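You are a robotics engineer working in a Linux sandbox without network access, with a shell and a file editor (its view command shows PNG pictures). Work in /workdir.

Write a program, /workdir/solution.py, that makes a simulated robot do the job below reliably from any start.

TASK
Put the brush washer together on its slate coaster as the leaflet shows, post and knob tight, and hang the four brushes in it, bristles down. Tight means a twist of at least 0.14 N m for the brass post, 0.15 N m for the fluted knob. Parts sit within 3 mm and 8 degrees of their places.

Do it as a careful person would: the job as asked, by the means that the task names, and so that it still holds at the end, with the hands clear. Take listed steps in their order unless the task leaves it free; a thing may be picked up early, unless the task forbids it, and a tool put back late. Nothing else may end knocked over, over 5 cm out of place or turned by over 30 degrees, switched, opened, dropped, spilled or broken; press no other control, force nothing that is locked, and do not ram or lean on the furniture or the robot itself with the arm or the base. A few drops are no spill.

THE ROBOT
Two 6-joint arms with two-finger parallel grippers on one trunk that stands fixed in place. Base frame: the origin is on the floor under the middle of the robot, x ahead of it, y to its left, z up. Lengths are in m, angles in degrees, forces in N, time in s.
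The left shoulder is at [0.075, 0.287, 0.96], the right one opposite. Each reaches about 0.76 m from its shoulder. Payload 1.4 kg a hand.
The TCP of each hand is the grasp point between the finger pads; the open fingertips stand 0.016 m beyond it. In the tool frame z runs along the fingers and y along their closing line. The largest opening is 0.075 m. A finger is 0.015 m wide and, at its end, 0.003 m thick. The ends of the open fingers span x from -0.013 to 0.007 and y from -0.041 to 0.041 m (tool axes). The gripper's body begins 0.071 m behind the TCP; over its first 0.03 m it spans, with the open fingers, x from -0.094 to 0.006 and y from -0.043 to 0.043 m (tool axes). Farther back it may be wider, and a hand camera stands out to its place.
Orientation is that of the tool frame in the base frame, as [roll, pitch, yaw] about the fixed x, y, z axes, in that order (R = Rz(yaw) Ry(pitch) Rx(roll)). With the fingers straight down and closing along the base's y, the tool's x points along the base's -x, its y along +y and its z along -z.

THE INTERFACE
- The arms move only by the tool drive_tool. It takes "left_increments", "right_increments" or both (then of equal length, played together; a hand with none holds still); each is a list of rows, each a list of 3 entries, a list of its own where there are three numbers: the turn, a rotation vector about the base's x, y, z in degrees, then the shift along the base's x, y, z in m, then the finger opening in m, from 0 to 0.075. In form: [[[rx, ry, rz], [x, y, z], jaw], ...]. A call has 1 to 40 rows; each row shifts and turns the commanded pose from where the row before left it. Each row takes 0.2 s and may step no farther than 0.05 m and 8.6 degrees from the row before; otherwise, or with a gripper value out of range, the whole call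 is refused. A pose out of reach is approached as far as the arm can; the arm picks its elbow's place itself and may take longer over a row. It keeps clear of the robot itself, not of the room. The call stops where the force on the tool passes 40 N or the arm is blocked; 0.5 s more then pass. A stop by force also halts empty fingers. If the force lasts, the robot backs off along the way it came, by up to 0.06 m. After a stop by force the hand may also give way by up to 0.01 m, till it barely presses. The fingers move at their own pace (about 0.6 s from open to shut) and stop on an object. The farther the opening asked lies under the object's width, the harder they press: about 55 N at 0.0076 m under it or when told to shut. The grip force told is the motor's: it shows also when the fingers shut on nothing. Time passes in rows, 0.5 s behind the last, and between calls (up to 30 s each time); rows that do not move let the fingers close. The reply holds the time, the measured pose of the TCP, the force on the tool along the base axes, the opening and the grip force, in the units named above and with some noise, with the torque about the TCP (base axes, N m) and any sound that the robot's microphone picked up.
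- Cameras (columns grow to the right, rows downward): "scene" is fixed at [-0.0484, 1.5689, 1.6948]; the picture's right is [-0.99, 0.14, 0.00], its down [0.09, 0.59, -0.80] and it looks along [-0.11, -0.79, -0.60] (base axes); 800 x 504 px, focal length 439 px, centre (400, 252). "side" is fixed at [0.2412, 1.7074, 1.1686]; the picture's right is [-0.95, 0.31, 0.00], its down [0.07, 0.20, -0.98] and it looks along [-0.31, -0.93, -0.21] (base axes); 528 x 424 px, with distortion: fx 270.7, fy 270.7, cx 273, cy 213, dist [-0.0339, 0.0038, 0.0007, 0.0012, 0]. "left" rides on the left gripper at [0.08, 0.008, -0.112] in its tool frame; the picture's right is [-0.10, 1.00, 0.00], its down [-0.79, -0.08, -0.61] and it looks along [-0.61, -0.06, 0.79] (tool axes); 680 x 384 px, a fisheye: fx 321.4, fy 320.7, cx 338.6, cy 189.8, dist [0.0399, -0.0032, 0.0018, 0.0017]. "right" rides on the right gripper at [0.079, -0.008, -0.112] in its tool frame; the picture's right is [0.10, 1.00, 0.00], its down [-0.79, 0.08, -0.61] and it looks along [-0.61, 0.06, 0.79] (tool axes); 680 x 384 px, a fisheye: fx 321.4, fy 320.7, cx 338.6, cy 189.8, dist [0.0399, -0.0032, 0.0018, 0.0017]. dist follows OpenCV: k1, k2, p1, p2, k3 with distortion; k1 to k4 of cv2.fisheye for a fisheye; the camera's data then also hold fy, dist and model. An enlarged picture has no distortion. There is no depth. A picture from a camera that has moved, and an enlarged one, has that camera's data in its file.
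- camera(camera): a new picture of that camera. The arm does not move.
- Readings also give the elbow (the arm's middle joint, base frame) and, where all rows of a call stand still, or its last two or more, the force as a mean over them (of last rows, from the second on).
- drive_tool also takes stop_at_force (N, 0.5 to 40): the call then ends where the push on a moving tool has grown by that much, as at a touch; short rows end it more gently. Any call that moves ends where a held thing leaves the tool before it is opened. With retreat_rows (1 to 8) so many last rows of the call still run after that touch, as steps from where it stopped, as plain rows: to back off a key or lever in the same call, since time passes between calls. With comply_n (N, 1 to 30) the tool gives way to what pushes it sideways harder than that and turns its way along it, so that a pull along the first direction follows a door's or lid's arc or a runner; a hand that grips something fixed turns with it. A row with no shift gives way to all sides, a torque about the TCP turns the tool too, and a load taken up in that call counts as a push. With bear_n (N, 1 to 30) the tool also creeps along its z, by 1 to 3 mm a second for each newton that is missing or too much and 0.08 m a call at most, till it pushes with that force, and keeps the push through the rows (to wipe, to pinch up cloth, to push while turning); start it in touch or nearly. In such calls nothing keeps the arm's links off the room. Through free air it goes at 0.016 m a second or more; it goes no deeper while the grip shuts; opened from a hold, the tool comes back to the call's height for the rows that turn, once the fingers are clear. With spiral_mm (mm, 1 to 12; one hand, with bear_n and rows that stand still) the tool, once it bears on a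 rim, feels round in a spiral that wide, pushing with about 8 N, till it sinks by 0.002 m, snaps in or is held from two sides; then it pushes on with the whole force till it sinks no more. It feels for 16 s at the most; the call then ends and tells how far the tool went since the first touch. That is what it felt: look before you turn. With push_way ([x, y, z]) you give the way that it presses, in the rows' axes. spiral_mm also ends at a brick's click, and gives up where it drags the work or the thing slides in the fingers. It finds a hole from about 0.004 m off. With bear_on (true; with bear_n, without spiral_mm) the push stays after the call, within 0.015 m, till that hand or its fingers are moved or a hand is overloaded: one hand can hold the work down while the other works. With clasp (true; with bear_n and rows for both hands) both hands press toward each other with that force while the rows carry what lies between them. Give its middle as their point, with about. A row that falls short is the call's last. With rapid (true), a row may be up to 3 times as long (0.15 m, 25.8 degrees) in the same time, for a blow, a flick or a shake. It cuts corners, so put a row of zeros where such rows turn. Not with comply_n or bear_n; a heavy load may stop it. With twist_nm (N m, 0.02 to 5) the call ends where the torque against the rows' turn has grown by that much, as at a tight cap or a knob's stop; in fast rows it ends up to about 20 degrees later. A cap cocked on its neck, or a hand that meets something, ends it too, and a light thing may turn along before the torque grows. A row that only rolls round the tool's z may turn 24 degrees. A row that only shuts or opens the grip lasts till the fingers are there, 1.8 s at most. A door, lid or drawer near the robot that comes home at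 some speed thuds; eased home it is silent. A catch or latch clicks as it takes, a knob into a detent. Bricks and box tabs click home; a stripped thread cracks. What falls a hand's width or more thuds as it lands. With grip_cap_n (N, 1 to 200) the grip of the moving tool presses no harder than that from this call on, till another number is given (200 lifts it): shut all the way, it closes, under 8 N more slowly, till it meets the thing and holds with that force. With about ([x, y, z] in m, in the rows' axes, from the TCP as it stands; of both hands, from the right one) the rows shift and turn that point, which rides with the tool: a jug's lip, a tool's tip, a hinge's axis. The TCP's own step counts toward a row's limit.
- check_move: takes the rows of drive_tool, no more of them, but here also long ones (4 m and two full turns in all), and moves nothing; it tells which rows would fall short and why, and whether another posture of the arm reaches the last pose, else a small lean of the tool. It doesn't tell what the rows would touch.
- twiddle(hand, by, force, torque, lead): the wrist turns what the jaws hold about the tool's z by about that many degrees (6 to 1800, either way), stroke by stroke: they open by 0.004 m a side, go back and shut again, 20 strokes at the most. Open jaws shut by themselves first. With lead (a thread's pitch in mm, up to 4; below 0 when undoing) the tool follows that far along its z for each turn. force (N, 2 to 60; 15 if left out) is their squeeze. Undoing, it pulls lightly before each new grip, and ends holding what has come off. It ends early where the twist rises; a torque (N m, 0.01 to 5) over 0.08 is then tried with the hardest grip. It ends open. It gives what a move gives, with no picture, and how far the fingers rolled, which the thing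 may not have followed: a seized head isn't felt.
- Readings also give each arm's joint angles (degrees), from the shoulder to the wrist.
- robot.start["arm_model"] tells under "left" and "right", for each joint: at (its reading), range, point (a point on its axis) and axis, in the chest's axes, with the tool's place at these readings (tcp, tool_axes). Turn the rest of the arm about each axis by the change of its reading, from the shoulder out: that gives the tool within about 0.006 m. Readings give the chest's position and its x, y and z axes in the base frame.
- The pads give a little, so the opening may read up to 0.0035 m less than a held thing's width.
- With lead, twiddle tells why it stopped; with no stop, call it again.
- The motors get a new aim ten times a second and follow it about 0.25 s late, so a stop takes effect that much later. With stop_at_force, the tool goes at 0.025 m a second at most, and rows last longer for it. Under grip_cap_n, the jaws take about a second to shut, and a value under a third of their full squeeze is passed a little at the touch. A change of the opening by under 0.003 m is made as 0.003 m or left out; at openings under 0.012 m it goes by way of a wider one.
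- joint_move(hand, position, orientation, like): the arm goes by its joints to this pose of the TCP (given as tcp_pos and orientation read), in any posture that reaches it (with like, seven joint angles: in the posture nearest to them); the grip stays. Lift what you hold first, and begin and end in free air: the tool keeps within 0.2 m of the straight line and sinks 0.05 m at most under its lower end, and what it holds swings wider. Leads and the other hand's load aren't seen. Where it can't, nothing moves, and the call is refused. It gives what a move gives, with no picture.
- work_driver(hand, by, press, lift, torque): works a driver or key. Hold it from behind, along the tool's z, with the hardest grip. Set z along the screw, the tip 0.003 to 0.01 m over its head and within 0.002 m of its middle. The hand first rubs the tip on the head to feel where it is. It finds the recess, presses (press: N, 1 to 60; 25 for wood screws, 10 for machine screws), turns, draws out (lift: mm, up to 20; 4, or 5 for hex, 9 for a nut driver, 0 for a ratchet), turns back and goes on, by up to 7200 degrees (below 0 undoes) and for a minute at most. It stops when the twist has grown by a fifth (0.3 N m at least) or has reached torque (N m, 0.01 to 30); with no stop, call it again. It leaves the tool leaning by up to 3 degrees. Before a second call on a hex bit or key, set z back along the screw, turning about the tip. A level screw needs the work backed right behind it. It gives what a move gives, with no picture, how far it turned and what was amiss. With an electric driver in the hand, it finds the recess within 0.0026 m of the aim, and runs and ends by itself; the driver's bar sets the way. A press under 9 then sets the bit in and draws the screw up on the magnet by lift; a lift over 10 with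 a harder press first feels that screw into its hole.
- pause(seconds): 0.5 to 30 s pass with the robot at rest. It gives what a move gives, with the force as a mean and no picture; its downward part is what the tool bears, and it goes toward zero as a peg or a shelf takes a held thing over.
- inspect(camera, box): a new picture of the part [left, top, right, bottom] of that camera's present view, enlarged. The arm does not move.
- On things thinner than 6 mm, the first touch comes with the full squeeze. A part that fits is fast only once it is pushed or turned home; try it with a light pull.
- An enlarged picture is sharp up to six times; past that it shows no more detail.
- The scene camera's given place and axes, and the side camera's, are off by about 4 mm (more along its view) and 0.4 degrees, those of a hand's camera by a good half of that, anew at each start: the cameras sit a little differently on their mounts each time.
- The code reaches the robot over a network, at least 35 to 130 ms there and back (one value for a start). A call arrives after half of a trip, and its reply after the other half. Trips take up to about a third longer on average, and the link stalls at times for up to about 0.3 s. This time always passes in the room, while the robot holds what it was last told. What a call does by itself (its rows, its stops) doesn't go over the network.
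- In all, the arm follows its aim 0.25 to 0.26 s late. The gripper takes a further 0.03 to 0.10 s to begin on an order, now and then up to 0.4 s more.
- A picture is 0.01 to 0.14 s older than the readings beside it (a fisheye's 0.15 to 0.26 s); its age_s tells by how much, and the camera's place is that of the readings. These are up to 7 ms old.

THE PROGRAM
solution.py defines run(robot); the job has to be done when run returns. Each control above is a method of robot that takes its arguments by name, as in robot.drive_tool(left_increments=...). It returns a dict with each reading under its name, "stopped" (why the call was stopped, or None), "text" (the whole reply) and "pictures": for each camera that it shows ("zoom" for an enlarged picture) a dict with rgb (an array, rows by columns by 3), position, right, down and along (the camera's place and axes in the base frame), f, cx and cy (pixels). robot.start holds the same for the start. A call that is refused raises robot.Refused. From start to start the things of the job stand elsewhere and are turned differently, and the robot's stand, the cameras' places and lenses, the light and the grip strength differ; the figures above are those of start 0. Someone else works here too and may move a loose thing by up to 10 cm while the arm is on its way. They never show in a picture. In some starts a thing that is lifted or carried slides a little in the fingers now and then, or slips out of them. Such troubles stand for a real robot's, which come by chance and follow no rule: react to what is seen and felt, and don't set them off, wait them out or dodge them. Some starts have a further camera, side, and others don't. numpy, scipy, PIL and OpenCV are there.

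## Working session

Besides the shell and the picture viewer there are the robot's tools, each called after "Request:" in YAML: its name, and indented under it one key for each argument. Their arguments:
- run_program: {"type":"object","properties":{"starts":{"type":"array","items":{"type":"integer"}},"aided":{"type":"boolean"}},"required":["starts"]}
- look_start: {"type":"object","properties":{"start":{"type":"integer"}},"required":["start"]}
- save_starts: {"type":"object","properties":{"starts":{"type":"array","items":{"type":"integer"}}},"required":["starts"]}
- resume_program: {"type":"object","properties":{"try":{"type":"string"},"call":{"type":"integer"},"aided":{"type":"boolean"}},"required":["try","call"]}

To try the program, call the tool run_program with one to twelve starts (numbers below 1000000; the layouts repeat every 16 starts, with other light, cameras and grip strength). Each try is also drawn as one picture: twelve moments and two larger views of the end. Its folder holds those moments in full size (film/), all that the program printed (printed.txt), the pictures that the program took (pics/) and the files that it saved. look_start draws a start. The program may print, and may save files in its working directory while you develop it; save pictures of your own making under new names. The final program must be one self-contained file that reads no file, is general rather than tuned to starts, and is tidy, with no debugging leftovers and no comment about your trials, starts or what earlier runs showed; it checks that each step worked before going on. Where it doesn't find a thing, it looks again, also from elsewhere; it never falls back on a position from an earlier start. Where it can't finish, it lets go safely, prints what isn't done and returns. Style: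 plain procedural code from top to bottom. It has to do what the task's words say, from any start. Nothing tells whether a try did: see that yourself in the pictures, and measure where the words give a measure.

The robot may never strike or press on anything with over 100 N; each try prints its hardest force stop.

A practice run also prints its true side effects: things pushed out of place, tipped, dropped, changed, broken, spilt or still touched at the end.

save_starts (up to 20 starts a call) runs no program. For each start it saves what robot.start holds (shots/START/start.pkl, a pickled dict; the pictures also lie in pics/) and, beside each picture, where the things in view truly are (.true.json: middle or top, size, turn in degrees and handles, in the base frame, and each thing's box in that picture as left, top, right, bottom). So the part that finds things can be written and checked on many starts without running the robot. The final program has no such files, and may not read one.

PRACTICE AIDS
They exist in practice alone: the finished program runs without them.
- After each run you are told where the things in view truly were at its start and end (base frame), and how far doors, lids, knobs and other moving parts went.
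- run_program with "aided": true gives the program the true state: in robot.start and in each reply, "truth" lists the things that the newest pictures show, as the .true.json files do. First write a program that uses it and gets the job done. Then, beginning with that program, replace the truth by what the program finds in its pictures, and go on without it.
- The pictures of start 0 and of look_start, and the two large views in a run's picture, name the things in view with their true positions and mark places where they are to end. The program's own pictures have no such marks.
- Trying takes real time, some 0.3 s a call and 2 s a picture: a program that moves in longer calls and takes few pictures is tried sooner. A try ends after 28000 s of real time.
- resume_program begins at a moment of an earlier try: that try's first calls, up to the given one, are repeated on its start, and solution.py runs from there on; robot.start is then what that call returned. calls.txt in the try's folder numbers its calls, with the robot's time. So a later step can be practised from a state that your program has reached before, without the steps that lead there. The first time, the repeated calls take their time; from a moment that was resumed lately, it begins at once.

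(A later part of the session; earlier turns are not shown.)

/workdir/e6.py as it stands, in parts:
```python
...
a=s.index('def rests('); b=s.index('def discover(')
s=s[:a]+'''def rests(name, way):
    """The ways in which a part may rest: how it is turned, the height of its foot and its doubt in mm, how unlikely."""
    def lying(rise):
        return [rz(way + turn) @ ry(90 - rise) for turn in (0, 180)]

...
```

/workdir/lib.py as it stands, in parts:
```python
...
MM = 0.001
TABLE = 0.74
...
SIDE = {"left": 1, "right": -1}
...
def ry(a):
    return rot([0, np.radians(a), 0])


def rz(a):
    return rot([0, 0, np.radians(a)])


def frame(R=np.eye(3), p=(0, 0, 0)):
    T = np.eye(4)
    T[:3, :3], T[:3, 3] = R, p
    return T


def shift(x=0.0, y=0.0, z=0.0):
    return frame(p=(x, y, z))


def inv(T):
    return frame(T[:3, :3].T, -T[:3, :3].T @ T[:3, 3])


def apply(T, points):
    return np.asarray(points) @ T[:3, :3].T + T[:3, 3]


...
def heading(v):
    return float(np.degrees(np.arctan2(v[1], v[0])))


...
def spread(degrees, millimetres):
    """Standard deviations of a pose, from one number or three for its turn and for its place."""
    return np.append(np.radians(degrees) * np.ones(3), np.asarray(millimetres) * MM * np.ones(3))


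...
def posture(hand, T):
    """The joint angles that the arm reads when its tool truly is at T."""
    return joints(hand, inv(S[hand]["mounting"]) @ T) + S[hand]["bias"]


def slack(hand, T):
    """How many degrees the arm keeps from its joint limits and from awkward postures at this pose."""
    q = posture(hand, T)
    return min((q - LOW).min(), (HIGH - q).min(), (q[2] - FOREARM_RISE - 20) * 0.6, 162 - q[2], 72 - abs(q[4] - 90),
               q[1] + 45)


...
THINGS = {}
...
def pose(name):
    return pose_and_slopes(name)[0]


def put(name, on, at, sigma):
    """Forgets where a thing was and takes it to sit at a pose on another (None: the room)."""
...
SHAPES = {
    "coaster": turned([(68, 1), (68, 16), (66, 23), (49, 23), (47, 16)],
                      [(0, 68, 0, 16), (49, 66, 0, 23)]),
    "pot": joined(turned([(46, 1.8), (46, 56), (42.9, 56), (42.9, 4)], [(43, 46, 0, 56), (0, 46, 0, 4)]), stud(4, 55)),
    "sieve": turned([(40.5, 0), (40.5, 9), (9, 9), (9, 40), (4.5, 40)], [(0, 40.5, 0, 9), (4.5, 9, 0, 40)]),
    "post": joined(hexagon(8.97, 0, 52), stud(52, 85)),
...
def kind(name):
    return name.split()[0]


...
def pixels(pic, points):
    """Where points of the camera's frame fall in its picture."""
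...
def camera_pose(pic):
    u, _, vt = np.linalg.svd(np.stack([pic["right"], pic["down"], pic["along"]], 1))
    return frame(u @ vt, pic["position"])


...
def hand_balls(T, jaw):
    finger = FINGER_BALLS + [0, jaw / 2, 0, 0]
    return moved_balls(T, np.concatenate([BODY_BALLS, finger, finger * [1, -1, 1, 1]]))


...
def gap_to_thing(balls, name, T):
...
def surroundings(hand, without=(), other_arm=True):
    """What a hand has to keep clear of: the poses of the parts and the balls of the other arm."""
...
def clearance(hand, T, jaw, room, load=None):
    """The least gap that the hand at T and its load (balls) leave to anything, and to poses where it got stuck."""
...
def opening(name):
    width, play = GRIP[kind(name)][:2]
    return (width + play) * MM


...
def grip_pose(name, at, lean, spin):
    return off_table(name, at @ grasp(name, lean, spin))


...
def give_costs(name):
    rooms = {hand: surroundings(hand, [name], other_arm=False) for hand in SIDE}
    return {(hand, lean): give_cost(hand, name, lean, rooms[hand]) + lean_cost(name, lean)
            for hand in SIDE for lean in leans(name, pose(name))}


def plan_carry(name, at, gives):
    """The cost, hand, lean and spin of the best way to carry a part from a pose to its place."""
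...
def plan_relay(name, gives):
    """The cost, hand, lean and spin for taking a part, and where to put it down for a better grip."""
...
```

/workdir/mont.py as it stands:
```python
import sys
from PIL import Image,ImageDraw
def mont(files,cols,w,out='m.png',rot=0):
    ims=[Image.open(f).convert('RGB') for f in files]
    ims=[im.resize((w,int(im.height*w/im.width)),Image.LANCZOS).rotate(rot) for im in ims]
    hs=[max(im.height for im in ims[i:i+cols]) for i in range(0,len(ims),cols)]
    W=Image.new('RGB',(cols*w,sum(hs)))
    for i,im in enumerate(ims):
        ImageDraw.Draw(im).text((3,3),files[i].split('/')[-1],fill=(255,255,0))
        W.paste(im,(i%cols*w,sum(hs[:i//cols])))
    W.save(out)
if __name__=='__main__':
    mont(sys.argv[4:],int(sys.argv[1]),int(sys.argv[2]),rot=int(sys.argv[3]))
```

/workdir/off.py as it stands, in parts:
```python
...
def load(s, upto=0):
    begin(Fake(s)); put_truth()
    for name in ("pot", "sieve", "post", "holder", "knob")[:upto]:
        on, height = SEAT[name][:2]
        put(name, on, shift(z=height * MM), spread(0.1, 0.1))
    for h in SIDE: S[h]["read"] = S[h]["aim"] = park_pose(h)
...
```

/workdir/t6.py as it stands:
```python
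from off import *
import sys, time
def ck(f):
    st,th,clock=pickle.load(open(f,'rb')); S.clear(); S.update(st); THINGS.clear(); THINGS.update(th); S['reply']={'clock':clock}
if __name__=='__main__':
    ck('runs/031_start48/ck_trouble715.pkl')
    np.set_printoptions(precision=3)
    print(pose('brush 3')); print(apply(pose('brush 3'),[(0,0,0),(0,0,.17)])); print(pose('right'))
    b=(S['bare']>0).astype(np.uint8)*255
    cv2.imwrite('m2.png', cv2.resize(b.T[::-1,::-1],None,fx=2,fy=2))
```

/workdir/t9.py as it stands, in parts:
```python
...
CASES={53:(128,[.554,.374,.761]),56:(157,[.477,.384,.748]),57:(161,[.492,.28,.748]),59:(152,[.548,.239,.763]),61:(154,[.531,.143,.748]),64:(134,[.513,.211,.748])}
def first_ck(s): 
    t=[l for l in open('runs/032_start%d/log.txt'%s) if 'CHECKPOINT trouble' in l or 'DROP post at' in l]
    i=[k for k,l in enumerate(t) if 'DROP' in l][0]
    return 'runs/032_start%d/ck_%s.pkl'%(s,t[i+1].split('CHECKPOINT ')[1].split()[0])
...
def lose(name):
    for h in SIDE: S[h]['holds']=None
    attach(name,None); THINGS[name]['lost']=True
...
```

```bash
cd /workdir && grep -H "TROUBLE" runs/02[4-9]_start*/log.txt runs/03[01]_start*/log.txt | sed 's#runs/##; s#/log.txt##' | cut -c1-150 | head -90
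```

```text
026_start0:[ 108| 257] TROUBLE post the post is not in the hand as it should be
026_start0:[ 121| 285] TROUBLE post the post is not to be seen over its place
026_start0:[ 127| 302] TROUBLE post the post is not in the hand as it should be
026_start0:[ 133| 316] TROUBLE post the post is not to be seen over its place
026_start0:[ 140| 332] TROUBLE post the post is not in the hand as it should be
026_start0:[ 151| 361] TROUBLE post the post is not to be seen over its place
026_start0:[ 157| 381] TROUBLE post the post is not to be seen over its place
026_start0:[ 165| 396] TROUBLE post the post is not in the hand as it should be
026_start10:[  90| 212] TROUBLE sieve stopped in row 1 (left hand): the held thing left the tool; the commanded pose is now the measured one
026_start10:[ 184| 419] TROUBLE post the post is not to be seen on its thread
026_start10:[ 202| 444] TROUBLE post the post is not to be seen on its thread
026_start14:[ 171| 422] TROUBLE post the post is not to be seen on its thread
026_start2:[ 161| 385] TROUBLE post the post does not sit in its place
026_start2:[ 228| 501] TROUBLE post the post is not where it was
026_start2:[ 345| 688] TROUBLE post the post is not where it was
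026_start2:[ 416| 804] TROUBLE post the post is not where it was
026_start2:[ 525| 988] TROUBLE post the post is not where it was
026_start2:[ 653|1203] TROUBLE post the post is not where it was
026_start2:[ 773|1398] TROUBLE post the post is not where it was
026_start2:[ 936|1624] TROUBLE post could not find the post
026_start3:[ 187| 458] TROUBLE post the post does not sit in its place
026_start3:[ 199| 476] TROUBLE post the post is not to be seen on its thread
026_start5:[ 137| 347] TROUBLE post the post is not to be seen on its thread
026_start5:[ 153| 373] TROUBLE post the post is not to be seen on its thread
026_start5:[ 621|1254] TROUBLE brush 2 no clear way for the left arm
026_start5:[ 628|1268] TROUBLE brush 2 no clear way for the left arm
026_start5:[ 635|1283] TROUBLE brush 2 no clear way for the left arm
026_start5:[ 642|1299] TROUBLE brush 2 no clear way for the left arm
026_start5:[ 649|1313] TROUBLE brush 2 no clear way for the left arm
026_start5:[ 656|1327] TROUBLE brush 2 no clear way for the left arm
026_start5:[ 663|1340] TROUBLE brush 2 no clear way for the left arm
026_start5:[ 670|1353] TROUBLE brush 2 no clear way for the left arm
026_start7:[ 180| 414] TROUBLE post the post is not to be seen on its thread
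026_start7:[ 818|1576] TROUBLE brush 4 no clear way for the left arm
026_start7:[ 824|1587] TROUBLE brush 4 no clear way for the left arm
026_start7:[ 832|1600] TROUBLE brush 4 no clear way for the left arm
026_start7:[ 838|1614] TROUBLE brush 4 no clear way for the left arm
026_start7:[ 845|1626] TROUBLE brush 4 no clear way for the left arm
026_start7:[ 852|1640] TROUBLE brush 4 no clear way for the left arm
026_start7:[ 858|1652] TROUBLE brush 4 no clear way for the left arm
027_start16:[ 530|1122] TROUBLE brush 1 a pose was out of reach of the left arm
027_start16:[ 536|1131] TROUBLE brush 1 a pose was out of reach of the left arm
027_start16:[ 541|1141] TROUBLE brush 1 a pose was out of reach of the left arm
027_start16:[ 547|1150] TROUBLE brush 1 a pose was out of reach of the left arm
027_start16:[ 553|1159] TROUBLE brush 1 a pose was out of reach of the left arm
027_start16:[ 558|1167] TROUBLE brush 1 a pose was out of reach of the left arm
027_start16:[ 564|1179] TROUBLE brush 1 a pose was out of reach of the left arm
027_start16:[ 570|1189] TROUBLE brush 1 a pose was out of reach of the left arm
027_start18:[ 629|1354] TROUBLE brush 3 a pose was out of reach of the left arm
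027_start18:[ 634|1365] TROUBLE brush 3 a pose was out of reach of the left arm
027_start18:[ 640|1378] TROUBLE brush 3 a pose was out of reach of the left arm
027_start18:[ 645|1393] TROUBLE brush 3 a pose was out of reach of the left arm
027_start18:[ 651|1405] TROUBLE brush 3 a pose was out of reach of the left arm
027_start18:[ 656|1417] TROUBLE brush 3 a pose was out of reach of the left arm
027_start18:[ 662|1430] TROUBLE brush 3 a pose was out of reach of the left arm
027_start18:[ 668|1443] TROUBLE brush 3 a pose was out of reach of the left arm
027_start19:[ 637|1371] TROUBLE brush 2 a pose was out of reach of the left arm
027_start19:[ 642|1384] TROUBLE brush 2 a pose was out of reach of the left arm
027_start19:[ 648|1397] TROUBLE brush 2 a pose was out of reach of the left arm
027_start19:[ 653|1411] TROUBLE brush 2 a pose was out of reach of the left arm
027_start19:[ 658|1421] TROUBLE brush 2 a pose was out of reach of the left arm
027_start19:[ 664|1432] TROUBLE brush 2 a pose was out of reach of the left arm
027_start19:[ 669|1446] TROUBLE brush 2 a pose was out of reach of the left arm
027_start19:[ 674|1458] TROUBLE brush 2 a pose was out of reach of the left arm
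027_start21:[ 287| 651] TROUBLE knob the knob is not where it was
027_start22:[ 592|1279] TROUBLE brush 2 a pose was out of reach of the right arm
027_start22:[ 792|1715] TROUBLE brush 4 the brush 4 does not sit in its place
027_start24:[ 280| 656] TROUBLE holder the holder is not where it was
027_start24:[ 328| 749] TROUBLE knob stopped in row 10 (left hand): the arm was blocked (arm near the robot's body); the commanded pose is now the mea
027_start24:[ 333| 755] TROUBLE knob a pose was out of reach of the left arm
027_start24:[ 339| 760] TROUBLE knob a pose was out of reach of the left arm
027_start24:[ 345| 767] TROUBLE knob a pose was out of reach of the left arm
027_start24:[ 351| 774] TROUBLE knob a pose was out of reach of the left arm
027_start24:[ 357| 779] TROUBLE knob a pose was out of reach of the left arm
027_start24:[ 363| 785] TROUBLE knob a pose was out of reach of the left arm
027_start24:[ 369| 790] TROUBLE knob a pose was out of reach of the left arm
027_start25:[  84| 274] TROUBLE sieve stopped in row 6 (left hand): the held thing left the tool; the commanded pose is now the measured one
027_start25:[ 575|1211] TROUBLE brush 1 the brush 1 is not where it was
029_start30:[ 624|1675] TROUBLE brush 2 the brush 2 is not where it was
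029_start31:[ 194| 505] TROUBLE post the post is not in the hand as it should be
029_start31:[ 341| 821] TROUBLE post could not find the post
029_start31:[ 558|1350] TROUBLE holder no way to carry the holder
029_start31:[ 568|1371] TROUBLE holder no way to carry the holder
029_start31:[ 575|1385] TROUBLE holder no way to carry the holder
029_start31:[ 581|1400] TROUBLE holder no way to carry the holder
029_start31:[ 588|1415] TROUBLE holder no way to carry the holder
029_start31:[ 594|1429] TROUBLE holder no way to carry the holder
029_start31:[ 600|1444] TROUBLE holder no way to carry the holder
029_start31:[ 607|1459] TROUBLE holder no way to carry the holder
029_start33:[  95| 289] TROUBLE pot the pot is not where it was
```

```bash
cd /workdir && cat t10.py; grep -n "brush 3\|DROP" runs/032_start58/log.txt | sed -n 1,200p | grep -n -A14 "DROP brush 3 at" | cut -c1-220; grep -A12 "gripped brush 3" runs/032_start58/log.txt | tail -14 | cut -c1-220
```

```text
from t9 import *
import time
lib.dump_case=lambda *a:None
def try_pic(hand,pic,name):
    before=remembered(); out=[]
    for point,way in patches(*table_map(hand,pic),name):
        res=[]
        for rest in rests(name,way):
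            recall(before); suppose(hand,name,point,way,*rest[:3])
            if not in_view(hand,pic,name): continue
            r=best_fit(hand,pic,[name],1); T=pose('camera '+hand)@r['poses'][0]
            res.append((round(r['merit']-rest[3],2),rest[1],apply(T,[0,0,.0425]).round(3).tolist(),T[:3,2].round(2).tolist()))
        out.append(sorted(res,reverse=True)[:3])
    recall(before)
    return out
if __name__=='__main__':
  for s in CASES:
    print(s, CASES[s][1])
    for k in range(2):
        ck(first_ck(s)); lose('post')
        f,hand=pics(s,2)[k]; pic=load_pic(f,hand)
        measure(hand, pic, [name for name in ["coaster"] + STEPS if known(name) and not THINGS[name]["on"]], 1)
        for o in try_pic(hand,pic,'post'): print('   ',k,o)
24:531:[ 726|1913] DROP brush 3 at [ 358.14 -169.14  898.57] k 4
25-532:[ 729|1917] TROUBLE brush 3 dev drop
26-538:[ 735|1931]   fit156 right x3.1 sur 7 brush 3 0.89/275 d25.1mm 0.9deg
27-539:[ 735|1931]          truth: brush 3 [-7. -3.  3.] z743 tilt 89/89 yaw -105.0
28-540:[ 735|1931] found brush 3 [ 352.84 -167.21  755.09] [ 0.97 -0.25  0.01]
29-542:[ 735|1932] plan brush 3 (np.float64(1.8193452098819618), 'right', 90, np.float64(-0.0038886011885454104)) (np.float64(1.8193452098819618), 'right', 90, np.float64(-0.0038886011885454104))
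30-544:[ 740|1939]   fit157 right x3.1 sur 2 brush 3 0.94/339 d2.1mm 1.0deg
31-545:[ 740|1939]          truth: brush 3 [-7. -3.  3.] z743 tilt 89/89 yaw -105.0
32-546:[ 742|1942]   fit158 right x2.5 sur 0 brush 3 0.96/394 d0.8mm 0.0deg
33-547:[ 742|1942]          truth: brush 3 [-6. -3.  3.] z743 tilt 89/89 yaw -105.0
34-548:[ 750|1954] gripped brush 3 0.0108 [ 0.06 -0.88  0.15 -1.03 -1.34 -1.23]
35-549:[ 751|1960]   case013 ['brush 3'] ['0.37 s13', '0.25 s10', '0.25 s13', '0.33 s12', '0.28 s6', '0.24 s5']
36-550:[ 751|1960]   fit159 right x1.9 sur 13 brush 3 0.37/311 d9.0mm 3.4deg
37-551:[ 751|1960]   case014 ['brush 3'] ['0.28 s15', '0.25 s1', '0.32 s4', '0.27 s12', '0.37 s12', '0.27 s2']
38-552:[ 751|1960]   fit160 right x1.9 sur 12 brush 3 0.37/397 d20.0mm 7.7deg
--
[ 750|1954] gripped brush 3 0.0108 [ 0.06 -0.88  0.15 -1.03 -1.34 -1.23]
[ 751|1960]   case013 ['brush 3'] ['0.37 s13', '0.25 s10', '0.25 s13', '0.33 s12', '0.28 s6', '0.24 s5']
[ 751|1960]   fit159 right x1.9 sur 13 brush 3 0.37/311 d9.0mm 3.4deg
[ 751|1960]   case014 ['brush 3'] ['0.28 s15', '0.25 s1', '0.32 s4', '0.27 s12', '0.37 s12', '0.27 s2']
[ 751|1960]   fit160 right x1.9 sur 12 brush 3 0.37/397 d20.0mm 7.7deg
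[ 751|1965]   case015 ['brush 3'] ['0.34 s15', '0.26 s8', '0.46 s7', '0.27 s12', '0.26 s6', '0.31 s5']
[ 751|1965]   fit161 right x1.3 sur 7 brush 3 0.46/329 d41.7mm 17.0deg
[ 751|1965]   case016 ['brush 3'] ['0.33 s12', '0.25 s8', '0.28 s3', '0.30 s7', '0.32 s11', '0.26 s2']
[ 751|1965]   fit162 right x1.3 sur 12 brush 3 0.33/273 d15.4mm 6.6deg
[ 751|1965] TROUBLE brush 3 the brush 3 is not in the hand as it should be
[ 751|1965] CHECKPOINT trouble751 clock 751.3
[ 764|1992]    trim right [-0.41 -0.35 -3.84] [ 0.24 -0.13 -0.03 -1.51  0.09 -0.39]
[ 764|1995]   case017 ['brush 3'] ['0.29 s2', '0.26 s3', '0.20 s27', '0.29 s7', '0.28 s2', '0.25 s8']
```

```bash
cd /workdir && grep -H "TROUBLE" runs/029_start*/log.txt runs/03[01]_start*/log.txt | sed 's#runs/##; s#/log.txt##' | grep -v "start31:" | cut -c1-130; python3 mont.py 3 420 0 runs/032_start58/fit158.jpg runs/032_start58/fit159.jpg runs/032_start58/fit161.jpg
```

```text
029_start30:[ 624|1675] TROUBLE brush 2 the brush 2 is not where it was
029_start33:[  95| 289] TROUBLE pot the pot is not where it was
029_start35:[ 492|1396] TROUBLE knob a pose was out of reach of the left arm
029_start35:[ 646|1784] TROUBLE brush 2 the brush 2 could not be put in with that grip
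029_start36:[ 809|2067] TROUBLE brush 4 no clear way for the right arm
029_start36:[ 813|2076] TROUBLE brush 4 no clear way for the right arm
029_start36:[ 818|2086] TROUBLE brush 4 no clear way for the right arm
029_start37:[  74| 219] TROUBLE pot the coaster is not where it was
029_start38:[ 528|1434] TROUBLE brush 1 the fingers missed the brush 1
029_start38:[ 594|1577] TROUBLE brush 2 the fingers missed the brush 2
029_start38:[ 714|1897] TROUBLE brush 3 a pose was out of reach of the right arm
029_start38:[ 741|1961] TROUBLE brush 3 the brush 3 could not be put in with that grip
029_start38:[ 829|2144] TROUBLE brush 4 the brush 4 could not be put in with that grip
031_start48:[ 715|2004] TROUBLE brush 3 the brush 3 is not where it was
031_start48:[ 883|2409] TROUBLE brush 3 could not find the brush 3
031_start48:[1052|2822] TROUBLE brush 3 could not find the brush 3
031_start48:[1221|3233] TROUBLE brush 3 could not find the brush 3
031_start48:[1389|3654] TROUBLE brush 3 could not find the brush 3
031_start48:[1556|4090] TROUBLE brush 3 could not find the brush 3
031_start48:[1718|4494] TROUBLE brush 3 could not find the brush 3
031_start48:[1880|4902] TROUBLE brush 3 could not find the brush 3
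031_start49:[ 119| 389] TROUBLE sieve stopped in row 6 (left hand): the held thing left the tool; the commanded pose is now the me
031_start51:[ 320|1026] TROUBLE post the post does not get tight
031_start52:[ 553|1618] TROUBLE brush 1 stopped in row 1 (right hand): the force on the tool passed its limit at 40 N (the reading
031_start52:[ 567|1648] TROUBLE brush 1 the brush 1 could not be put in with that grip
```

View /workdir/m.png

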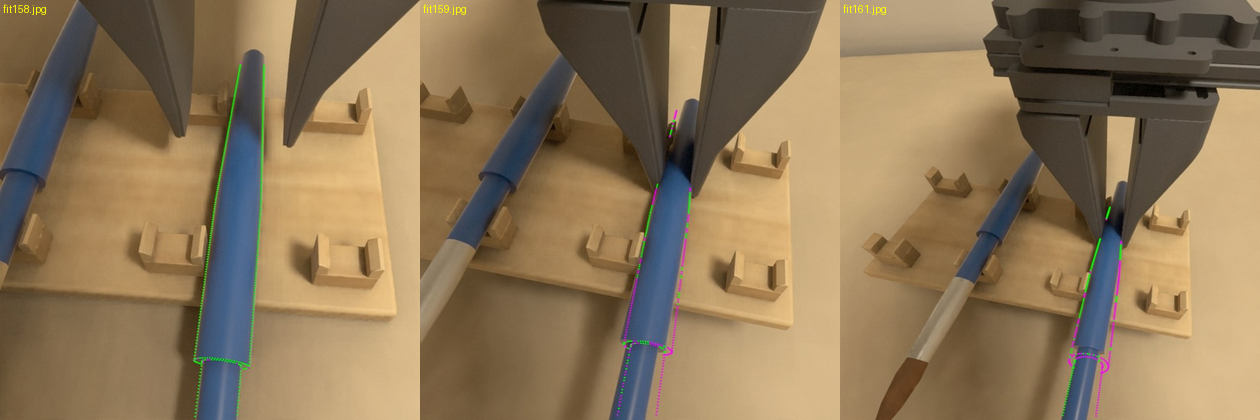

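```bash
cd /workdir && cat off.py | head -40; for s in 61 64; do grep -A8 "found post" runs/032_start$s/log.txt | sed -n '9,22p' | cut -c1-200; done; grep "truth: post" runs/032_start61/log.txt | tail -2; grep "truth: post" runs/032_start64/log.txt | tail -2
```

```text
import lib, json, pickle, glob
from lib import *
class Fake:
    def __init__(self, s):
        self.start = pickle.load(open(f'shots/{s}/start.pkl','rb'))
        things = []
        for f in sorted(glob.glob(f'shots/{s}/pics/*.true.json'), key=lambda f: 'scene' not in f):
            for t in json.load(open(f))['things']:
                if not any(t['name'] == u['name'] and t['centre'] == u['centre'] for u in things): things.append(t)
        self.start['truth'] = things
def load(s, upto=0):
    begin(Fake(s)); put_truth()
    for name in ("pot", "sieve", "post", "holder", "knob")[:upto]:
        on, height = SEAT[name][:2]
        put(name, on, shift(z=height * MM), spread(0.1, 0.1))
    for h in SIDE: S[h]["read"] = S[h]["aim"] = park_pose(h)
lib.log = lambda *a: None
def data(s): return pickle.load(open('runs/%s_start%d/survey.pkl'%('022' if s<8 else '023',s),'rb'))
[   8|  76]          truth: knob [-4. -6.  0.] z740 tilt 0/0 yaw -44.0
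--
[ 209| 665] found post [572.82 142.46 755.13] [-1.    0.1  -0.01]
[ 209| 665] plan post (inf, None, None, None) (inf, None, None, None)
[ 209| 665] TROUBLE post no way to carry the post
[ 209| 665] CHECKPOINT trouble209 clock 209.1
[ 220| 678]    trim left [-0.32  0.1  -0.35] [ 0.08  0.63 -0.57  0.    0.04  0.26]
[ 220| 682]   fit079 left x1.0 sur 1 fingers left 0.95/256 d0.1mm 0.0deg
[ 220| 682]   fit080 left x1.0 sur 1 coaster 0.82/281 d1.2mm 0.1deg | knob 0.69/72 d1.0mm 0.1deg | brush 1 0.73/58 d0.9mm 0.1deg | brush 2 0.69/32 d1.1mm 0.1deg
[ 220| 682]          truth: coaster [4. 0. 0.] z740 tilt 0/0 yaw -69.0 | knob [3. 1. 0.] z740 tilt 0/0 yaw -44.0 | brush 1 [ 2. -1. -0.] z753 tilt 90/90 yaw -97.0 | brush 2 [ 2. -1. -1.] z753 tilt 90/
[ 220| 691]   case013 ['post'] ['0.67 s2', '0.68 s3', '0.56 s4', '0.33 s32', '0.68 s4', '0.61 s4']
--
[ 220| 691] found post [575.23 141.32 750.48] [-1.    0.09 -0.  ]
[ 220| 692] plan post (inf, None, None, None) (inf, None, None, None)
[  20|  92]   fit013 right x1.0 sur 3 brush 1 0.89/149 d5.3mm 1.7deg
--
[ 160| 528] found post [548.25 196.27 756.73] [-0.95  0.3  -0.01]
[ 160| 529] plan post (inf, None, None, None) (inf, None, None, None)
[ 160| 529] TROUBLE post no way to carry the post
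[ 160| 529] CHECKPOINT trouble160 clock 160.3
[ 172| 544]    trim left [-0.  0.  0.] [ 0.04  0.08  0.47 -0.22  0.15  0.01]
[ 172| 547]   fit069 left x1.0 sur 3 fingers left 0.94/258 d0.3mm 0.0deg
[ 172| 547]   fit070 left x1.0 sur 6 coaster 0.62/225 d1.5mm 0.3deg | knob 0.46/48 d1.0mm 0.3deg | brush 2 0.66/79 d1.0mm 0.3deg | brush 3 0.51/59 d1.0mm 0.3deg | brush 4 0.55/36 d1.3mm 0.3deg
[ 172| 547]   fit071 left x1.0 sur 6 coaster 0.63/225 d1.4mm 0.3deg | brush 2 0.70/79 d1.5mm 0.3deg | brush 3 0.50/60 d1.6mm 0.3deg | brush 4 0.52/36 d1.8mm 0.2deg
[ 172| 547]   fit072 left x1.0 sur 5 coaster 0.64/225 d1.4mm 0.3deg | brush 2 0.70/79 d1.2mm 0.3deg | brush 4 0.47/36 d1.5mm 0.3deg
--
[ 190| 600] found post [549.38 197.29 757.63] [-0.95  0.3  -0.01]
[ 190| 601] plan post (inf, None, None, None) (inf, None, None, None)
[ 262| 797]          truth: post [2. 2. 3.] z737 tilt 91/92 yaw -95.0
[ 272| 824]          truth: post [ 6. -0. -8.] z737 tilt 90/92 yaw -95.0
[ 308| 893]          truth: post [-3. -1.  9.] z737 tilt 91/92 yaw -106.0
[ 335| 951]          truth: post [-5.  0. 11.] z737 tilt 90/92 yaw -106.0
```

```bash
cd /workdir && cat > t11.py <<'E'
from t9 import *
import time
for s in (61,64):
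    ck(first_ck(s)); lose('post')
    c=np.array(CASES[s][1])
    for yaw in range(0,360,45):
        R=rz(yaw)@ry(90)
        put('post',None,frame(R,c*[1,1,0]+[0,0,TABLE+0.0075]-R[:,2]*0.0425),spread(1,1))
        t=time.time(); g=give_costs('post'); a=plan_carry('post',pose('post'),g); r=plan_relay('post',g) if a[0]>4 else None
        print(s,yaw,a,r and r[:4],'%.0fs'%(time.time()-t),flush=True)
    print({k:round(v,1) for k,v in g.items() if v<np.inf})
E
python3 t11.py
```

```text
61 0 (inf, None, None, None) (np.float64(14.441765775033115), 'left', 105, np.float64(0.0)) 2s
61 45 (inf, None, None, None) (np.float64(14.680220343741547), 'left', 105, np.float64(0.0)) 2s
61 90 (np.float64(8.147153360300845), 'left', 65, np.float64(0.0)) (np.float64(16.551554249779517), 'left', 80, np.float64(0.0)) 2s
61 135 (inf, None, None, None) (inf, None, None, None) 0s
61 180 (inf, None, None, None) (inf, None, None, None) 0s
61 225 (np.float64(7.7545397050359135), 'left', 55, np.float64(0.0)) (np.float64(17.139774317050467), 'left', 55, np.float64(0.0)) 2s
61 270 (np.float64(15.57238848306638), 'left', 85, np.float64(0.0)) (np.float64(15.40503577046264), 'left', 105, np.float64(0.0)) 2s
61 315 (inf, None, None, None) (np.float64(14.235239616324147), 'left', 105, np.float64(0.0)) 2s
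{('left', 55): np.float64(2.0), ('left', 60): np.float64(2.6), ('left', 65): np.float64(3.2), ('left', 70): np.float64(4.0), ('left', 75): np.float64(4.9), ('left', 80): np.float64(5.8), ('left', 85): np.float64(7.8), ('right', 55): np.float64(2.0), ('right', 60): np.float64(2.6), ('right', 65): np.float64(3.3), ('right', 70): np.float64(4.0), ('right', 75): np.float64(4.9), ('right', 80): np.float64(5.8), ('right', 85): np.float64(8.8)}
64 0 (inf, None, None, None) (np.float64(14.691823051984699), 'left', 95, np.float64(0.0)) 2s
64 45 (np.float64(14.288228479893487), 'left', 80, np.float64(0.0)) (np.float64(14.655776975062158), 'left', 90, np.float64(0.0)) 2s
64 90 (np.float64(6.734811560361154), 'left', 55, np.float64(0.0)) (np.float64(15.789920208315753), 'left', 80, np.float64(0.0)) 2s
64 135 (inf, None, None, None) (inf, None, None, None) 0s
64 180 (inf, None, None, None) (inf, None, None, None) 0s
64 225 (np.float64(9.153002035432083), 'left', 55, np.float64(0.0)) (np.float64(18.176308371893985), 'left', 55, np.float64(0.0)) 2s
64 270 (np.float64(9.28899410359608), 'left', 70, np.float64(0.0)) (np.float64(15.386949817189178), 'left', 80, np.float64(0.0)) 3s
64 315 (inf, None, None, None) (np.float64(14.811238219258975), 'left', 95, np.float64(0.0)) 2s
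{('left', 55): np.float64(2.0), ('left', 60): np.float64(2.6), ('left', 65): np.float64(3.2), ('left', 70): np.float64(4.2), ('left', 75): np.float64(5.5), ('left', 80): np.float64(6.7), ('left', 85): np.float64(10.6), ('right', 55): np.float64(2.0), ('right', 60): np.float64(2.6), ('right', 65): np.float64(3.6), ('right', 70): np.float64(4.8), ('right', 75): np.float64(5.8), ('right', 80): np.float64(7.0)}
```

```bash
cd /workdir && cat > t11.py <<'E'
from t9 import *
import time
s=61
ck(first_ck(s)); lose('post')
c=np.array(CASES[s][1])
print({n:(pose(n)[:3,3]).round(3).tolist() for n in THINGS if kind(n) in SHAPES})
R=rz(180)@ry(90)
put('post',None,frame(R,c*[1,1,0]+[0,0,TABLE+0.0075]-R[:,2]*0.0425),spread(1,1))
at=pose('post'); room=surroundings('left',['post'],other_arm=False)
level = heading(at[2, :2] * -1)
for lean in range(35,130,10):
  for spin in level+np.array([0]):
    T=grip_pose('post',at,lean,spin)
    poses = [T, T @ shift(z=-0.03), T @ shift(z=-0.06), shift(z=0.04) @ T]
    print(lean, T[:3,2].round(2), [round(slack('left',P)) for P in poses], [round(clearance('left',P,opening('post'),room)/MM) for P in poses], {n:round(gap_to_thing(hand_balls(T,opening('post')),n,a)/MM) for n,a in room['things'].items() if n in ('block','pot','coaster')}, posture('left',T).round())
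E
python3 t11.py; python3 mont.py 2 500 0 $(ls runs/032_start61/fit08[1-2].jpg)
```

```text
{'pot': [0.532, -0.112, 0.756], 'sieve': [0.532, -0.112, 0.76], 'post': [0.6, 0.133, 0.791], 'block': [0.593, 0.234, 0.74], 'brush 1': [0.311, -0.252, 0.759], 'brush 2': [0.306, -0.296, 0.759], 'knob': [0.565, 0.077, 0.74], 'coaster': [0.531, -0.111, 0.74], 'holder': [0.437, 0.336, 0.74], 'brush 3': [0.296, -0.384, 0.763], 'brush 4': [0.301, -0.34, 0.76]}
35 [ 0.82 -0.   -0.57] [-46, -45, -43, -46] [-31, -14, 3, 9] {'pot': 169, 'block': 58, 'coaster': 151} [  26.   55.  128.  -57.  109. -164.]
45 [ 0.71 -0.   -0.71] [-44, -42, -41, -44] [-12, 9, 27, 25] {'pot': 168, 'block': 58, 'coaster': 151} [  25.   48.  126.  -37.  105. -162.]
55 [ 0.57 -0.   -0.82] [-42, -41, -40, -42] [1, 26, 28, 26] {'pot': 167, 'block': 59, 'coaster': 152} [  24.   44.  120.  -18.  101. -160.]
65 [ 0.42 -0.   -0.91] [-41, -41, -40, -41] [1, 27, 28, 27] {'pot': 166, 'block': 60, 'coaster': 152} [  23.   42.  112.    1.   97. -159.]
75 [ 0.26 -0.   -0.97] [-41, -41, -41, -41] [1, 27, 27, 27] {'pot': 166, 'block': 61, 'coaster': 152} [  21.   44.  101.   19.   92. -159.]
85 [ 0.09 -0.   -1.  ] [-42, -42, -42, -42] [1, 27, 27, 26] {'pot': 166, 'block': 60, 'coaster': 152} [  20.   49.   88.   37.   89. -160.]
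95 [-0.09  0.   -1.  ] [-44, -44, -44, -44] [1, 26, 26, 26] {'pot': 166, 'block': 57, 'coaster': 152} [  19.   57.   71.   55.   85. -162.]
105 [-0.26  0.   -0.97] [-45, -46, -46, -45] [1, 25, 27, 25] {'pot': 166, 'block': 53, 'coaster': 152} [  18.   68.   48.   76.   82. -163.]
115 [-0.42  0.   -0.91] [-47, -48, -48, -47] [1, 28, 51, 36] {'pot': 166, 'block': 48, 'coaster': 152} [  16.   86.   14.  103.   80. -165.]
125 [-0.57  0.   -0.82] [-50, -50, -50, -50] [1, 26, 47, 41] {'pot': 166, 'block': 42, 'coaster': 152} [  16.   88.   14.  111.   78. -168.]
```

View /workdir/m.png

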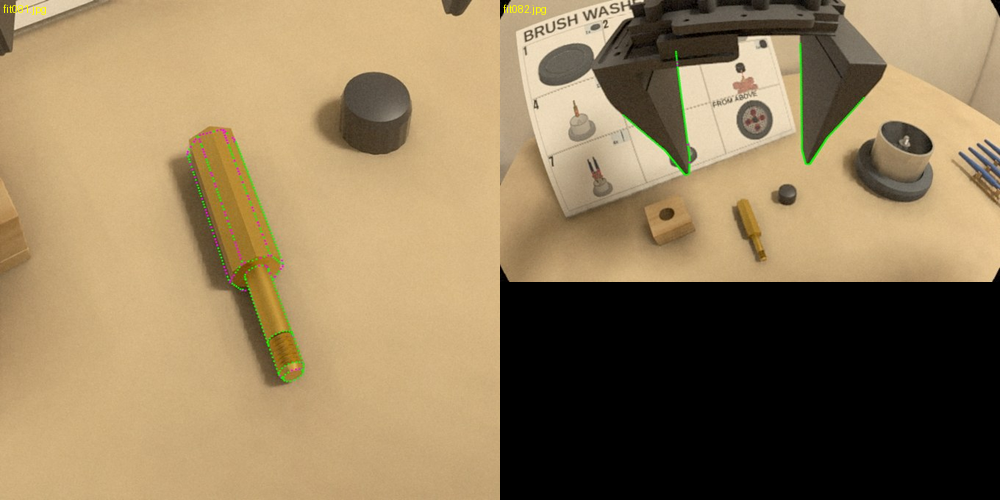

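```bash
cd /workdir && grep -n "knob" runs/032_start56/log.txt | grep -v "fit\|case" | cut -c1-230 | sed -n '1,6p;20,60p' | tail -32; ls runs/032_start56/*.pkl | grep -v case | xargs -n1 basename | tr '\n' ' '
```

```text
227:[ 194| 614]          truth: coaster [ 8. -6.  0.] z740 tilt 0/0 yaw 65.0 | knob [ 7. -3.  1.] z740 tilt 0/0 yaw -9.0
231:[ 198| 624]          truth: coaster [ 8. -5.  0.] z740 tilt 0/0 yaw 65.0 | knob [ 7. -3.  1.] z740 tilt 0/0 yaw -9.0 | brush 1 [ 4. -6. -1.] z753 tilt 90/90 yaw -107.0 | brush 2 [ 5. -5. -1.] z753 tilt 90/90 yaw -107.0 | brush
243:[ 209| 652]          truth: coaster [ 8. -5.  0.] z740 tilt 0/0 yaw 65.0 | holder [12. -2. -0.] z740 tilt 0/0 yaw -39.0 | knob [ 7. -3.  1.] z740 tilt 0/0 yaw -9.0 | brush 2 [ 5. -5. -1.] z753 tilt 90/90 yaw -107.0 | brush 3 [
466:[ 520|1345]    stroke 90 push 19.0 twist [0.46, 0.63, 0.43, 0.68, 0.29] h -0.08 knob -9/0/740 holder -39/0/740 brass -97/0/800 pot -171/0/756 coaster 65/0/740
511:[ 563|1443] plan knob (np.float64(2.6870991224398075), 'right', 25, np.float64(451.2801770154181)) (np.float64(2.6870991224398075), 'right', 25, np.float64(451.2801770154181))
515:[ 576|1458]          truth: knob [ 6. -3.  1.] z740 tilt 0/0 yaw -9.0
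520:[ 577|1465] TROUBLE knob the knob is not where it was
525:[ 586|1480]          truth: knob [ 6. -3.  1.] z740 tilt 0/0 yaw -20.0
526:[ 586|1480] found knob [165.6  153.69 740.01] [0. 0. 1.]
527:[ 586|1481] plan knob (inf, None, None, None) (inf, None, None, None)
528:[ 586|1481] TROUBLE knob no way to carry the knob
531:[ 595|1488] TROUBLE knob a pose was out of reach of the right arm
553:[ 620|1536]          truth: knob [ 7. -2.  0.] z740 tilt 0/0 yaw -20.0
554:[ 620|1536] found knob [167.04 155.49 739.99] [0. 0. 1.]
555:[ 620|1537] plan knob (inf, None, None, None) (inf, None, None, None)
556:[ 620|1537] TROUBLE knob no way to carry the knob
582:[ 650|1593]          truth: knob [ 7. -3.  1.] z740 tilt 0/0 yaw -20.0
583:[ 650|1593] found knob [167.09 154.23 740.  ] [0. 0. 1.]
584:[ 650|1595] plan knob (inf, None, None, None) (inf, None, None, None)
585:[ 650|1595] TROUBLE knob no way to carry the knob
612:[ 680|1662]          truth: knob [ 7. -3.  0.] z740 tilt 0/0 yaw -20.0
613:[ 680|1662] found knob [166.95 154.46 739.99] [0. 0. 1.]
614:[ 680|1663] plan knob (inf, None, None, None) (inf, None, None, None)
615:[ 680|1663] TROUBLE knob no way to carry the knob
639:[ 710|1723]          truth: knob [ 7. -3.  0.] z740 tilt 0/0 yaw -20.0
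640:[ 710|1723] found knob [167.33 154.19 739.99] [0. 0. 1.]
641:[ 710|1725] plan knob (inf, None, None, None) (inf, None, None, None)
642:[ 710|1725] TROUBLE knob no way to carry the knob
669:[ 740|1794]          truth: knob [ 7. -3.  0.] z740 tilt 0/0 yaw -20.0
670:[ 740|1794] found knob [167.34 154.26 739.99] [0. 0. 1.]
671:[ 740|1796] plan knob (inf, None, None, None) (inf, None, None, None)
672:[ 740|1796] TROUBLE knob no way to carry the knob
ck_holder.pkl ck_post.pkl ck_postdown.pkl ck_posttight.pkl ck_pot.pkl ck_sieve.pkl ck_survey.pkl ck_trouble164.pkl ck_trouble240.pkl ck_trouble315.pkl ck_trouble339.pkl ck_trouble577.pkl ck_trouble586.pkl ck_trouble594.pkl ck_trouble620.pkl ck_trouble649.pkl ck_trouble680.pkl ck_trouble709.pkl ck_trouble740.pkl 
```

```bash
cd /workdir && sed -n '511,534p' runs/032_start56/log.txt | cut -c1-260; cat > t11.py <<'E'
from t6 import *
ck('runs/032_start56/ck_holder.pkl'); print(pose('knob')[:3,3])
ck('runs/032_start56/ck_trouble586.pkl'); THINGS['knob']['lost']=False
at=pose('knob'); print(at[:3,3]); print({n:(pose(n)[:3,3]).round(3).tolist() for n in THINGS if kind(n) in SHAPES})
for hand in SIDE:
    room=surroundings(hand,['knob'],other_arm=False)
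    for lean in range(-70,71,10):
        best=[]
        for spin in range(0,360,15):
            T=grip_pose('knob',at,lean,spin)
            poses=[T, T @ shift(z=-0.03), T @ shift(z=-0.06), shift(z=0.04) @ T]
            sl=min(slack(hand,P) for P in poses)
            if sl>0: best.append((round(min(clearance(hand,P,opening('knob'),room) for P in poses)/MM),round(sl),spin))
        print(hand,lean,sorted(best)[::-1][:3])
E
python3 t11.py; python3 mont.py 2 700 0 runs/032_start56/film/$(ls runs/032_start56/film | grep -i "side\|scene" | tail -1) runs/032_start56/film/$(ls runs/032_start56/film | tail -1); ls runs/032_start56/film | head -20
```

```text
[ 563|1443] plan knob (np.float64(2.6870991224398075), 'right', 25, np.float64(451.2801770154181)) (np.float64(2.6870991224398075), 'right', 25, np.float64(451.2801770154181))
[ 571|1451]    trim left [-0. -0.  0.] [-0.23 -0.21 -0.35  0.48  0.07 -0.28]
[ 576|1456]    trim right [ 0. -0.  0.] [ 0.21  0.46  0.32 -0.31 -0.08 -0.22]
[ 576|1458]   fit175 right x5.4 sur 2 knob 0.91/326 d1.7mm 0.1deg
[ 576|1458]          truth: knob [ 6. -3.  1.] z740 tilt 0/0 yaw -9.0
[ 577|1462]   case033 ['knob'] ['0.19 s7', '0.18 s1', '0.19 s7', '0.18 s6', '0.15 s7', '0.16 s2']
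[ 577|1462]   fit176 right x5.7 sur 1 knob 0.18/413 d1.5mm 0.1deg
[ 577|1465]   case034 ['knob'] ['0.18 s6', '0.20 s5', '0.16 s4', '0.19 s10', '0.20 s6', '0.19 s10']
[ 577|1465]   fit177 right x3.5 sur 6 knob 0.20/279 d15.9mm 2.9deg
[ 577|1465] TROUBLE knob the knob is not where it was
[ 577|1465] CHECKPOINT trouble577 clock 577.4
[ 586|1472]    trim right [-0.05 -0.55 -0.41] [ 0.38  0.68 -0.62  0.56  0.18 -0.22]
[ 586|1474]   fit178 right x1.0 sur 1 fingers right 0.94/258 d0.1mm 0.0deg
[ 586|1480]   fit179 right x5.8 sur 1 knob 0.89/193 d3.2mm 0.2deg
[ 586|1480]          truth: knob [ 6. -3.  1.] z740 tilt 0/0 yaw -20.0
[ 586|1480] found knob [165.6  153.69 740.01] [0. 0. 1.]
[ 586|1481] plan knob (inf, None, None, None) (inf, None, None, None)
[ 586|1481] TROUBLE knob no way to carry the knob
[ 586|1481] CHECKPOINT trouble586 clock 586.1
[ 595|1488]   TEXT right hand out of reach, approached as far as the arm can: row 3 (row 3: joint 4 at its end (1 is at the shoulder); short by 0.01 m and 0.0 degrees)
[ 595|1488] TROUBLE knob a pose was out of reach of the right arm
[ 595|1488] CHECKPOINT trouble594 clock 594.7
[ 600|1494]    trim right [0.48 1.65 2.75] [ 0.17 -0.63  1.13 -0.87  0.13  0.22]
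[ 600|1496]   fit180 right x1.0 sur 1 fingers right 0.89/258 d0.0mm 0.1deg
[0.22 0.08 0.74]
[0.17 0.15 0.74]
{'coaster': [0.437, 0.029, 0.74], 'brush 1': [0.334, -0.215, 0.759], 'pot': [0.437, 0.03, 0.756], 'sieve': [0.437, 0.03, 0.76], 'brush 2': [0.374, -0.089, 0.76], 'brush 3': [0.36, -0.131, 0.759], 'brush 4': [0.347, -0.173, 0.759], 'knob': [0.166, 0.154, 0.74], 'holder': [0.437, 0.03, 0.852], 'post': [0.437, 0.03, 0.8], 'block': [0.423, 0.439, 0.742]}
left -70 [(-57, 11, 75), (-62, 20, 60), (-64, 26, 45)]
left -60 [(-40, 28, 30), (-40, 20, 15), (-40, 13, 0)]
left -50 [(-26, 22, 0), (-32, 28, 15), (-32, 17, 345)]
left -40 [(-24, 30, 0), (-29, 30, 15), (-30, 26, 345)]
left -30 [(-22, 29, 0), (-27, 23, 15), (-28, 34, 345)]
left -20 [(-20, 21, 0), (-25, 16, 15), (-27, 26, 345)]
left -10 [(-26, 10, 15), (-27, 14, 0), (-28, 17, 345)]
left 0 [(-39, 8, 0), (-39, 5, 15), (-40, 9, 345)]
left 10 [(-55, 2, 345), (-55, 2, 30), (-55, 2, 15)]
left 20 [(-70, 3, 210), (-71, 0, 225), (-75, 3, 30)]
left 30 [(-64, 1, 225), (-97, 2, 30), (-97, 1, 15)]
left 40 []
left 50 []
left 60 []
left 70 []
right -70 [(-180, 4, 195), (-186, 3, 180)]
right -60 [(-40, 10, 330), (-40, 9, 315), (-160, 15, 180)]
right -50 [(-21, 20, 330), (-23, 10, 315), (-145, 14, 195)]
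right -40 [(-19, 23, 330), (-23, 10, 315), (-130, 25, 180)]
right -30 [(-13, 7, 345), (-19, 25, 330), (-23, 9, 315)]
right -20 [(-16, 14, 345), (-18, 23, 330), (-22, 7, 315)]
right -10 [(-26, 20, 330), (-26, 17, 345), (-26, 8, 0)]
right 0 [(-39, 19, 345), (-39, 17, 330), (-39, 16, 0)]
right 10 [(-45, 21, 90), (-49, 21, 75), (-55, 21, 60)]
right 20 [(-45, 32, 90), (-53, 32, 75), (-58, 31, 105)]
right 30 [(-45, 40, 90), (-53, 39, 105), (-53, 12, 165)]
right 40 [(-38, 4, 165), (-44, 25, 150), (-45, 39, 90)]
right 50 [(-32, 19, 150), (-37, 21, 135), (-41, 27, 120)]
right 60 [(-24, 9, 150), (-28, 10, 135), (-35, 17, 120)]
right 70 [(-51, 21, 105), (-51, 8, 120), (-58, 13, 90)]
00_0s.png
01_24s.png
02_66s.png
03_90s.png
04_118s.png
05_170s.png
06_217s.png
07_315s.png
08_397s.png
09_500s.png
10_694s.png
11_753s.pngTraceback (most recent call last):
  File "/workdir/mont.py", line 13, in <module>
    mont(sys.argv[4:],int(sys.argv[1]),int(sys.argv[2]),rot=int(sys.argv[3]))
    ~~~~^^^^^^^^^^^^^^^^^^^^^^^^^^^^^^^^^^^^^^^^^^^^^^^^^^^^^^^^^^^^^^^^^^^^^
  File "/workdir/mont.py", line 4, in mont
    ims=[Image.open(f).convert('RGB') for f in files]
         ~~~~~~~~~~^^^
    fp = builtins.open(filename, "rb")
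IsADirectoryError: [Errno 21] Is a directory: 'runs/032_start56/film/'
```

```bash
cd /workdir && python3 mont.py 2 760 0 runs/032_start56/film/10_694s.png start0/pics/000_side.png; ls dev; grep -rn "check_move" dev/*.py | head -5
```

```text
base0.py
body.py
drift.py
drop.py
kin0.py
models0.py
vis0.py
x1.py
x2.py
x3.py
x4.py
x5.py
x6.py
dev/body.py:20:            r = robot.check_move(left_increments=rows)
```

View /workdir/m.png

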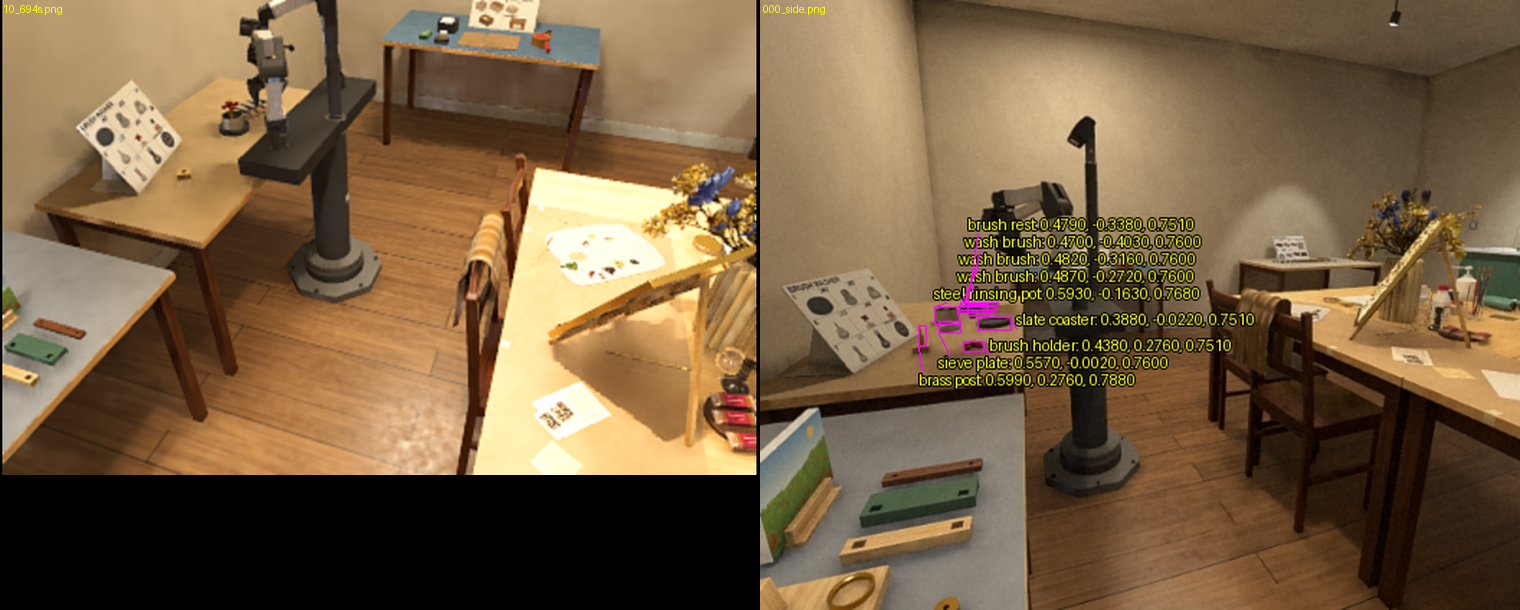

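```bash
cd /workdir && cat dev/body.py; d=$(grep -l "" runs/028*/printed.txt runs/030*/printed.txt 2>/dev/null | head -3); echo $d; for f in $d; do echo == $f; head -c 2500 $f; done
```

```text
def run(robot):
    begin(robot)
    park("right")
    travel("left", [frame(attitude(-30, 10), (0.3, 0.15, 1.0))])
    rng = np.random.default_rng(1)
    out = []
    A = S["left"]["aim"]
    while len(out) < 700:
        p = rng.uniform([0.02, -0.1, 0.76], [0.3, 0.3, 1.1])
        T = frame(attitude(azimuth("left", p) + rng.uniform(-100, 100), rng.uniform(-10, 60)), p)
        if slack("left", T) < 5: continue
        balls = np.concatenate([hand_balls(T, 0.075), *link_balls("left", T)[1:]])
        bar = gap_to_bar(balls)
        mast = (np.hypot(balls[:, 0], balls[:, 1]) - balls[:, 3]).min()
        if not (-0.02 < bar < 0.04 and mast > 0.12 or bar > 0.04 and 0.0 < mast < 0.12): continue
        mid = by_joints("left", [A, raised("left", T, 1.0), T])
        poses = [A] + mid[2::3] + [T]
        rows = [[np.degrees(rotvec(B[:3, :3] @ A_[:3, :3].T)).tolist(), (B - A_)[:3, 3].tolist(), 0.075] for A_, B in zip(poses, poses[1:])]
        try:
            r = robot.check_move(left_increments=rows)
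        except robot.Refused as e:
            print("refused", e); continue
        if len(out) < 6: print({k: v for k, v in r.items() if k != "truth"})
        out.append((poses, r["text"]))
    pickle.dump(out, open("body.pkl", "wb"))
runs/028_start0/printed.txt
== runs/028_start0/printed.txt
{'stopped': None, 'text': "left hand would fall short: row 3, 4 (row 3: the arm would meet the robot's body; short by 0.025 m and 2.0 degrees; no clear posture reaches the last pose from here; it does with the tool turned by [8.0, 13.0, 0.0] degrees about the base axes)", 'left hand would fall short': "row 3, 4 (row 3: the arm would meet the robot's body; short by 0.025 m and 2.0 degrees; no clear posture reaches the last pose from here; it does with the tool turned by [8.0, 13.0, 0.0] degrees about the base axes)", 'pictures': {}}
{'stopped': None, 'text': 'every row is in reach', 'every row is in reach': '', 'pictures': {}}
{'stopped': None, 'text': 'every row is in reach', 'every row is in reach': '', 'pictures': {}}
{'stopped': None, 'text': 'every row is in reach', 'every row is in reach': '', 'pictures': {}}
{'stopped': None, 'text': 'every row is in reach', 'every row is in reach': '', 'pictures': {}}
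{'stopped': None, 'text': 'every row is in reach', 'every row is in reach': '', 'pictures': {}}
```

```bash
cd /workdir && cat > t11.py <<'E'
from t6 import *
from PIL import Image
out=[]
for s in (8,3):
  st=pickle.load(open('shots/%d/start.pkl'%s,'rb'))
  for cam in ('scene',):
    pic=st['pictures'][cam]; C=camera_pose(pic)
    img=((pic['rgb']/255.)**0.5*255).astype(np.uint8); K=5
    big=cv2.resize(img,None,fx=K,fy=K,interpolation=cv2.INTER_CUBIC)
    P=[(x,y,z) for x in (-0.06,0.14) for y in (0.42,) for z in (0.89,0.83)]
    u=pixels(pic,apply(inv(C),np.array(P)))
    for p in u: cv2.circle(big,tuple(((p+0.5)*K).astype(int)),3,(0,255,0),-1)
    c=(u.mean(0)*K).astype(int); out.append(big[c[1]-400:c[1]+200,c[0]-300:c[0]+400])
Image.fromarray(np.hstack(out)).save('m.png')
E
python3 t11.py
```

```text
(no output)
```

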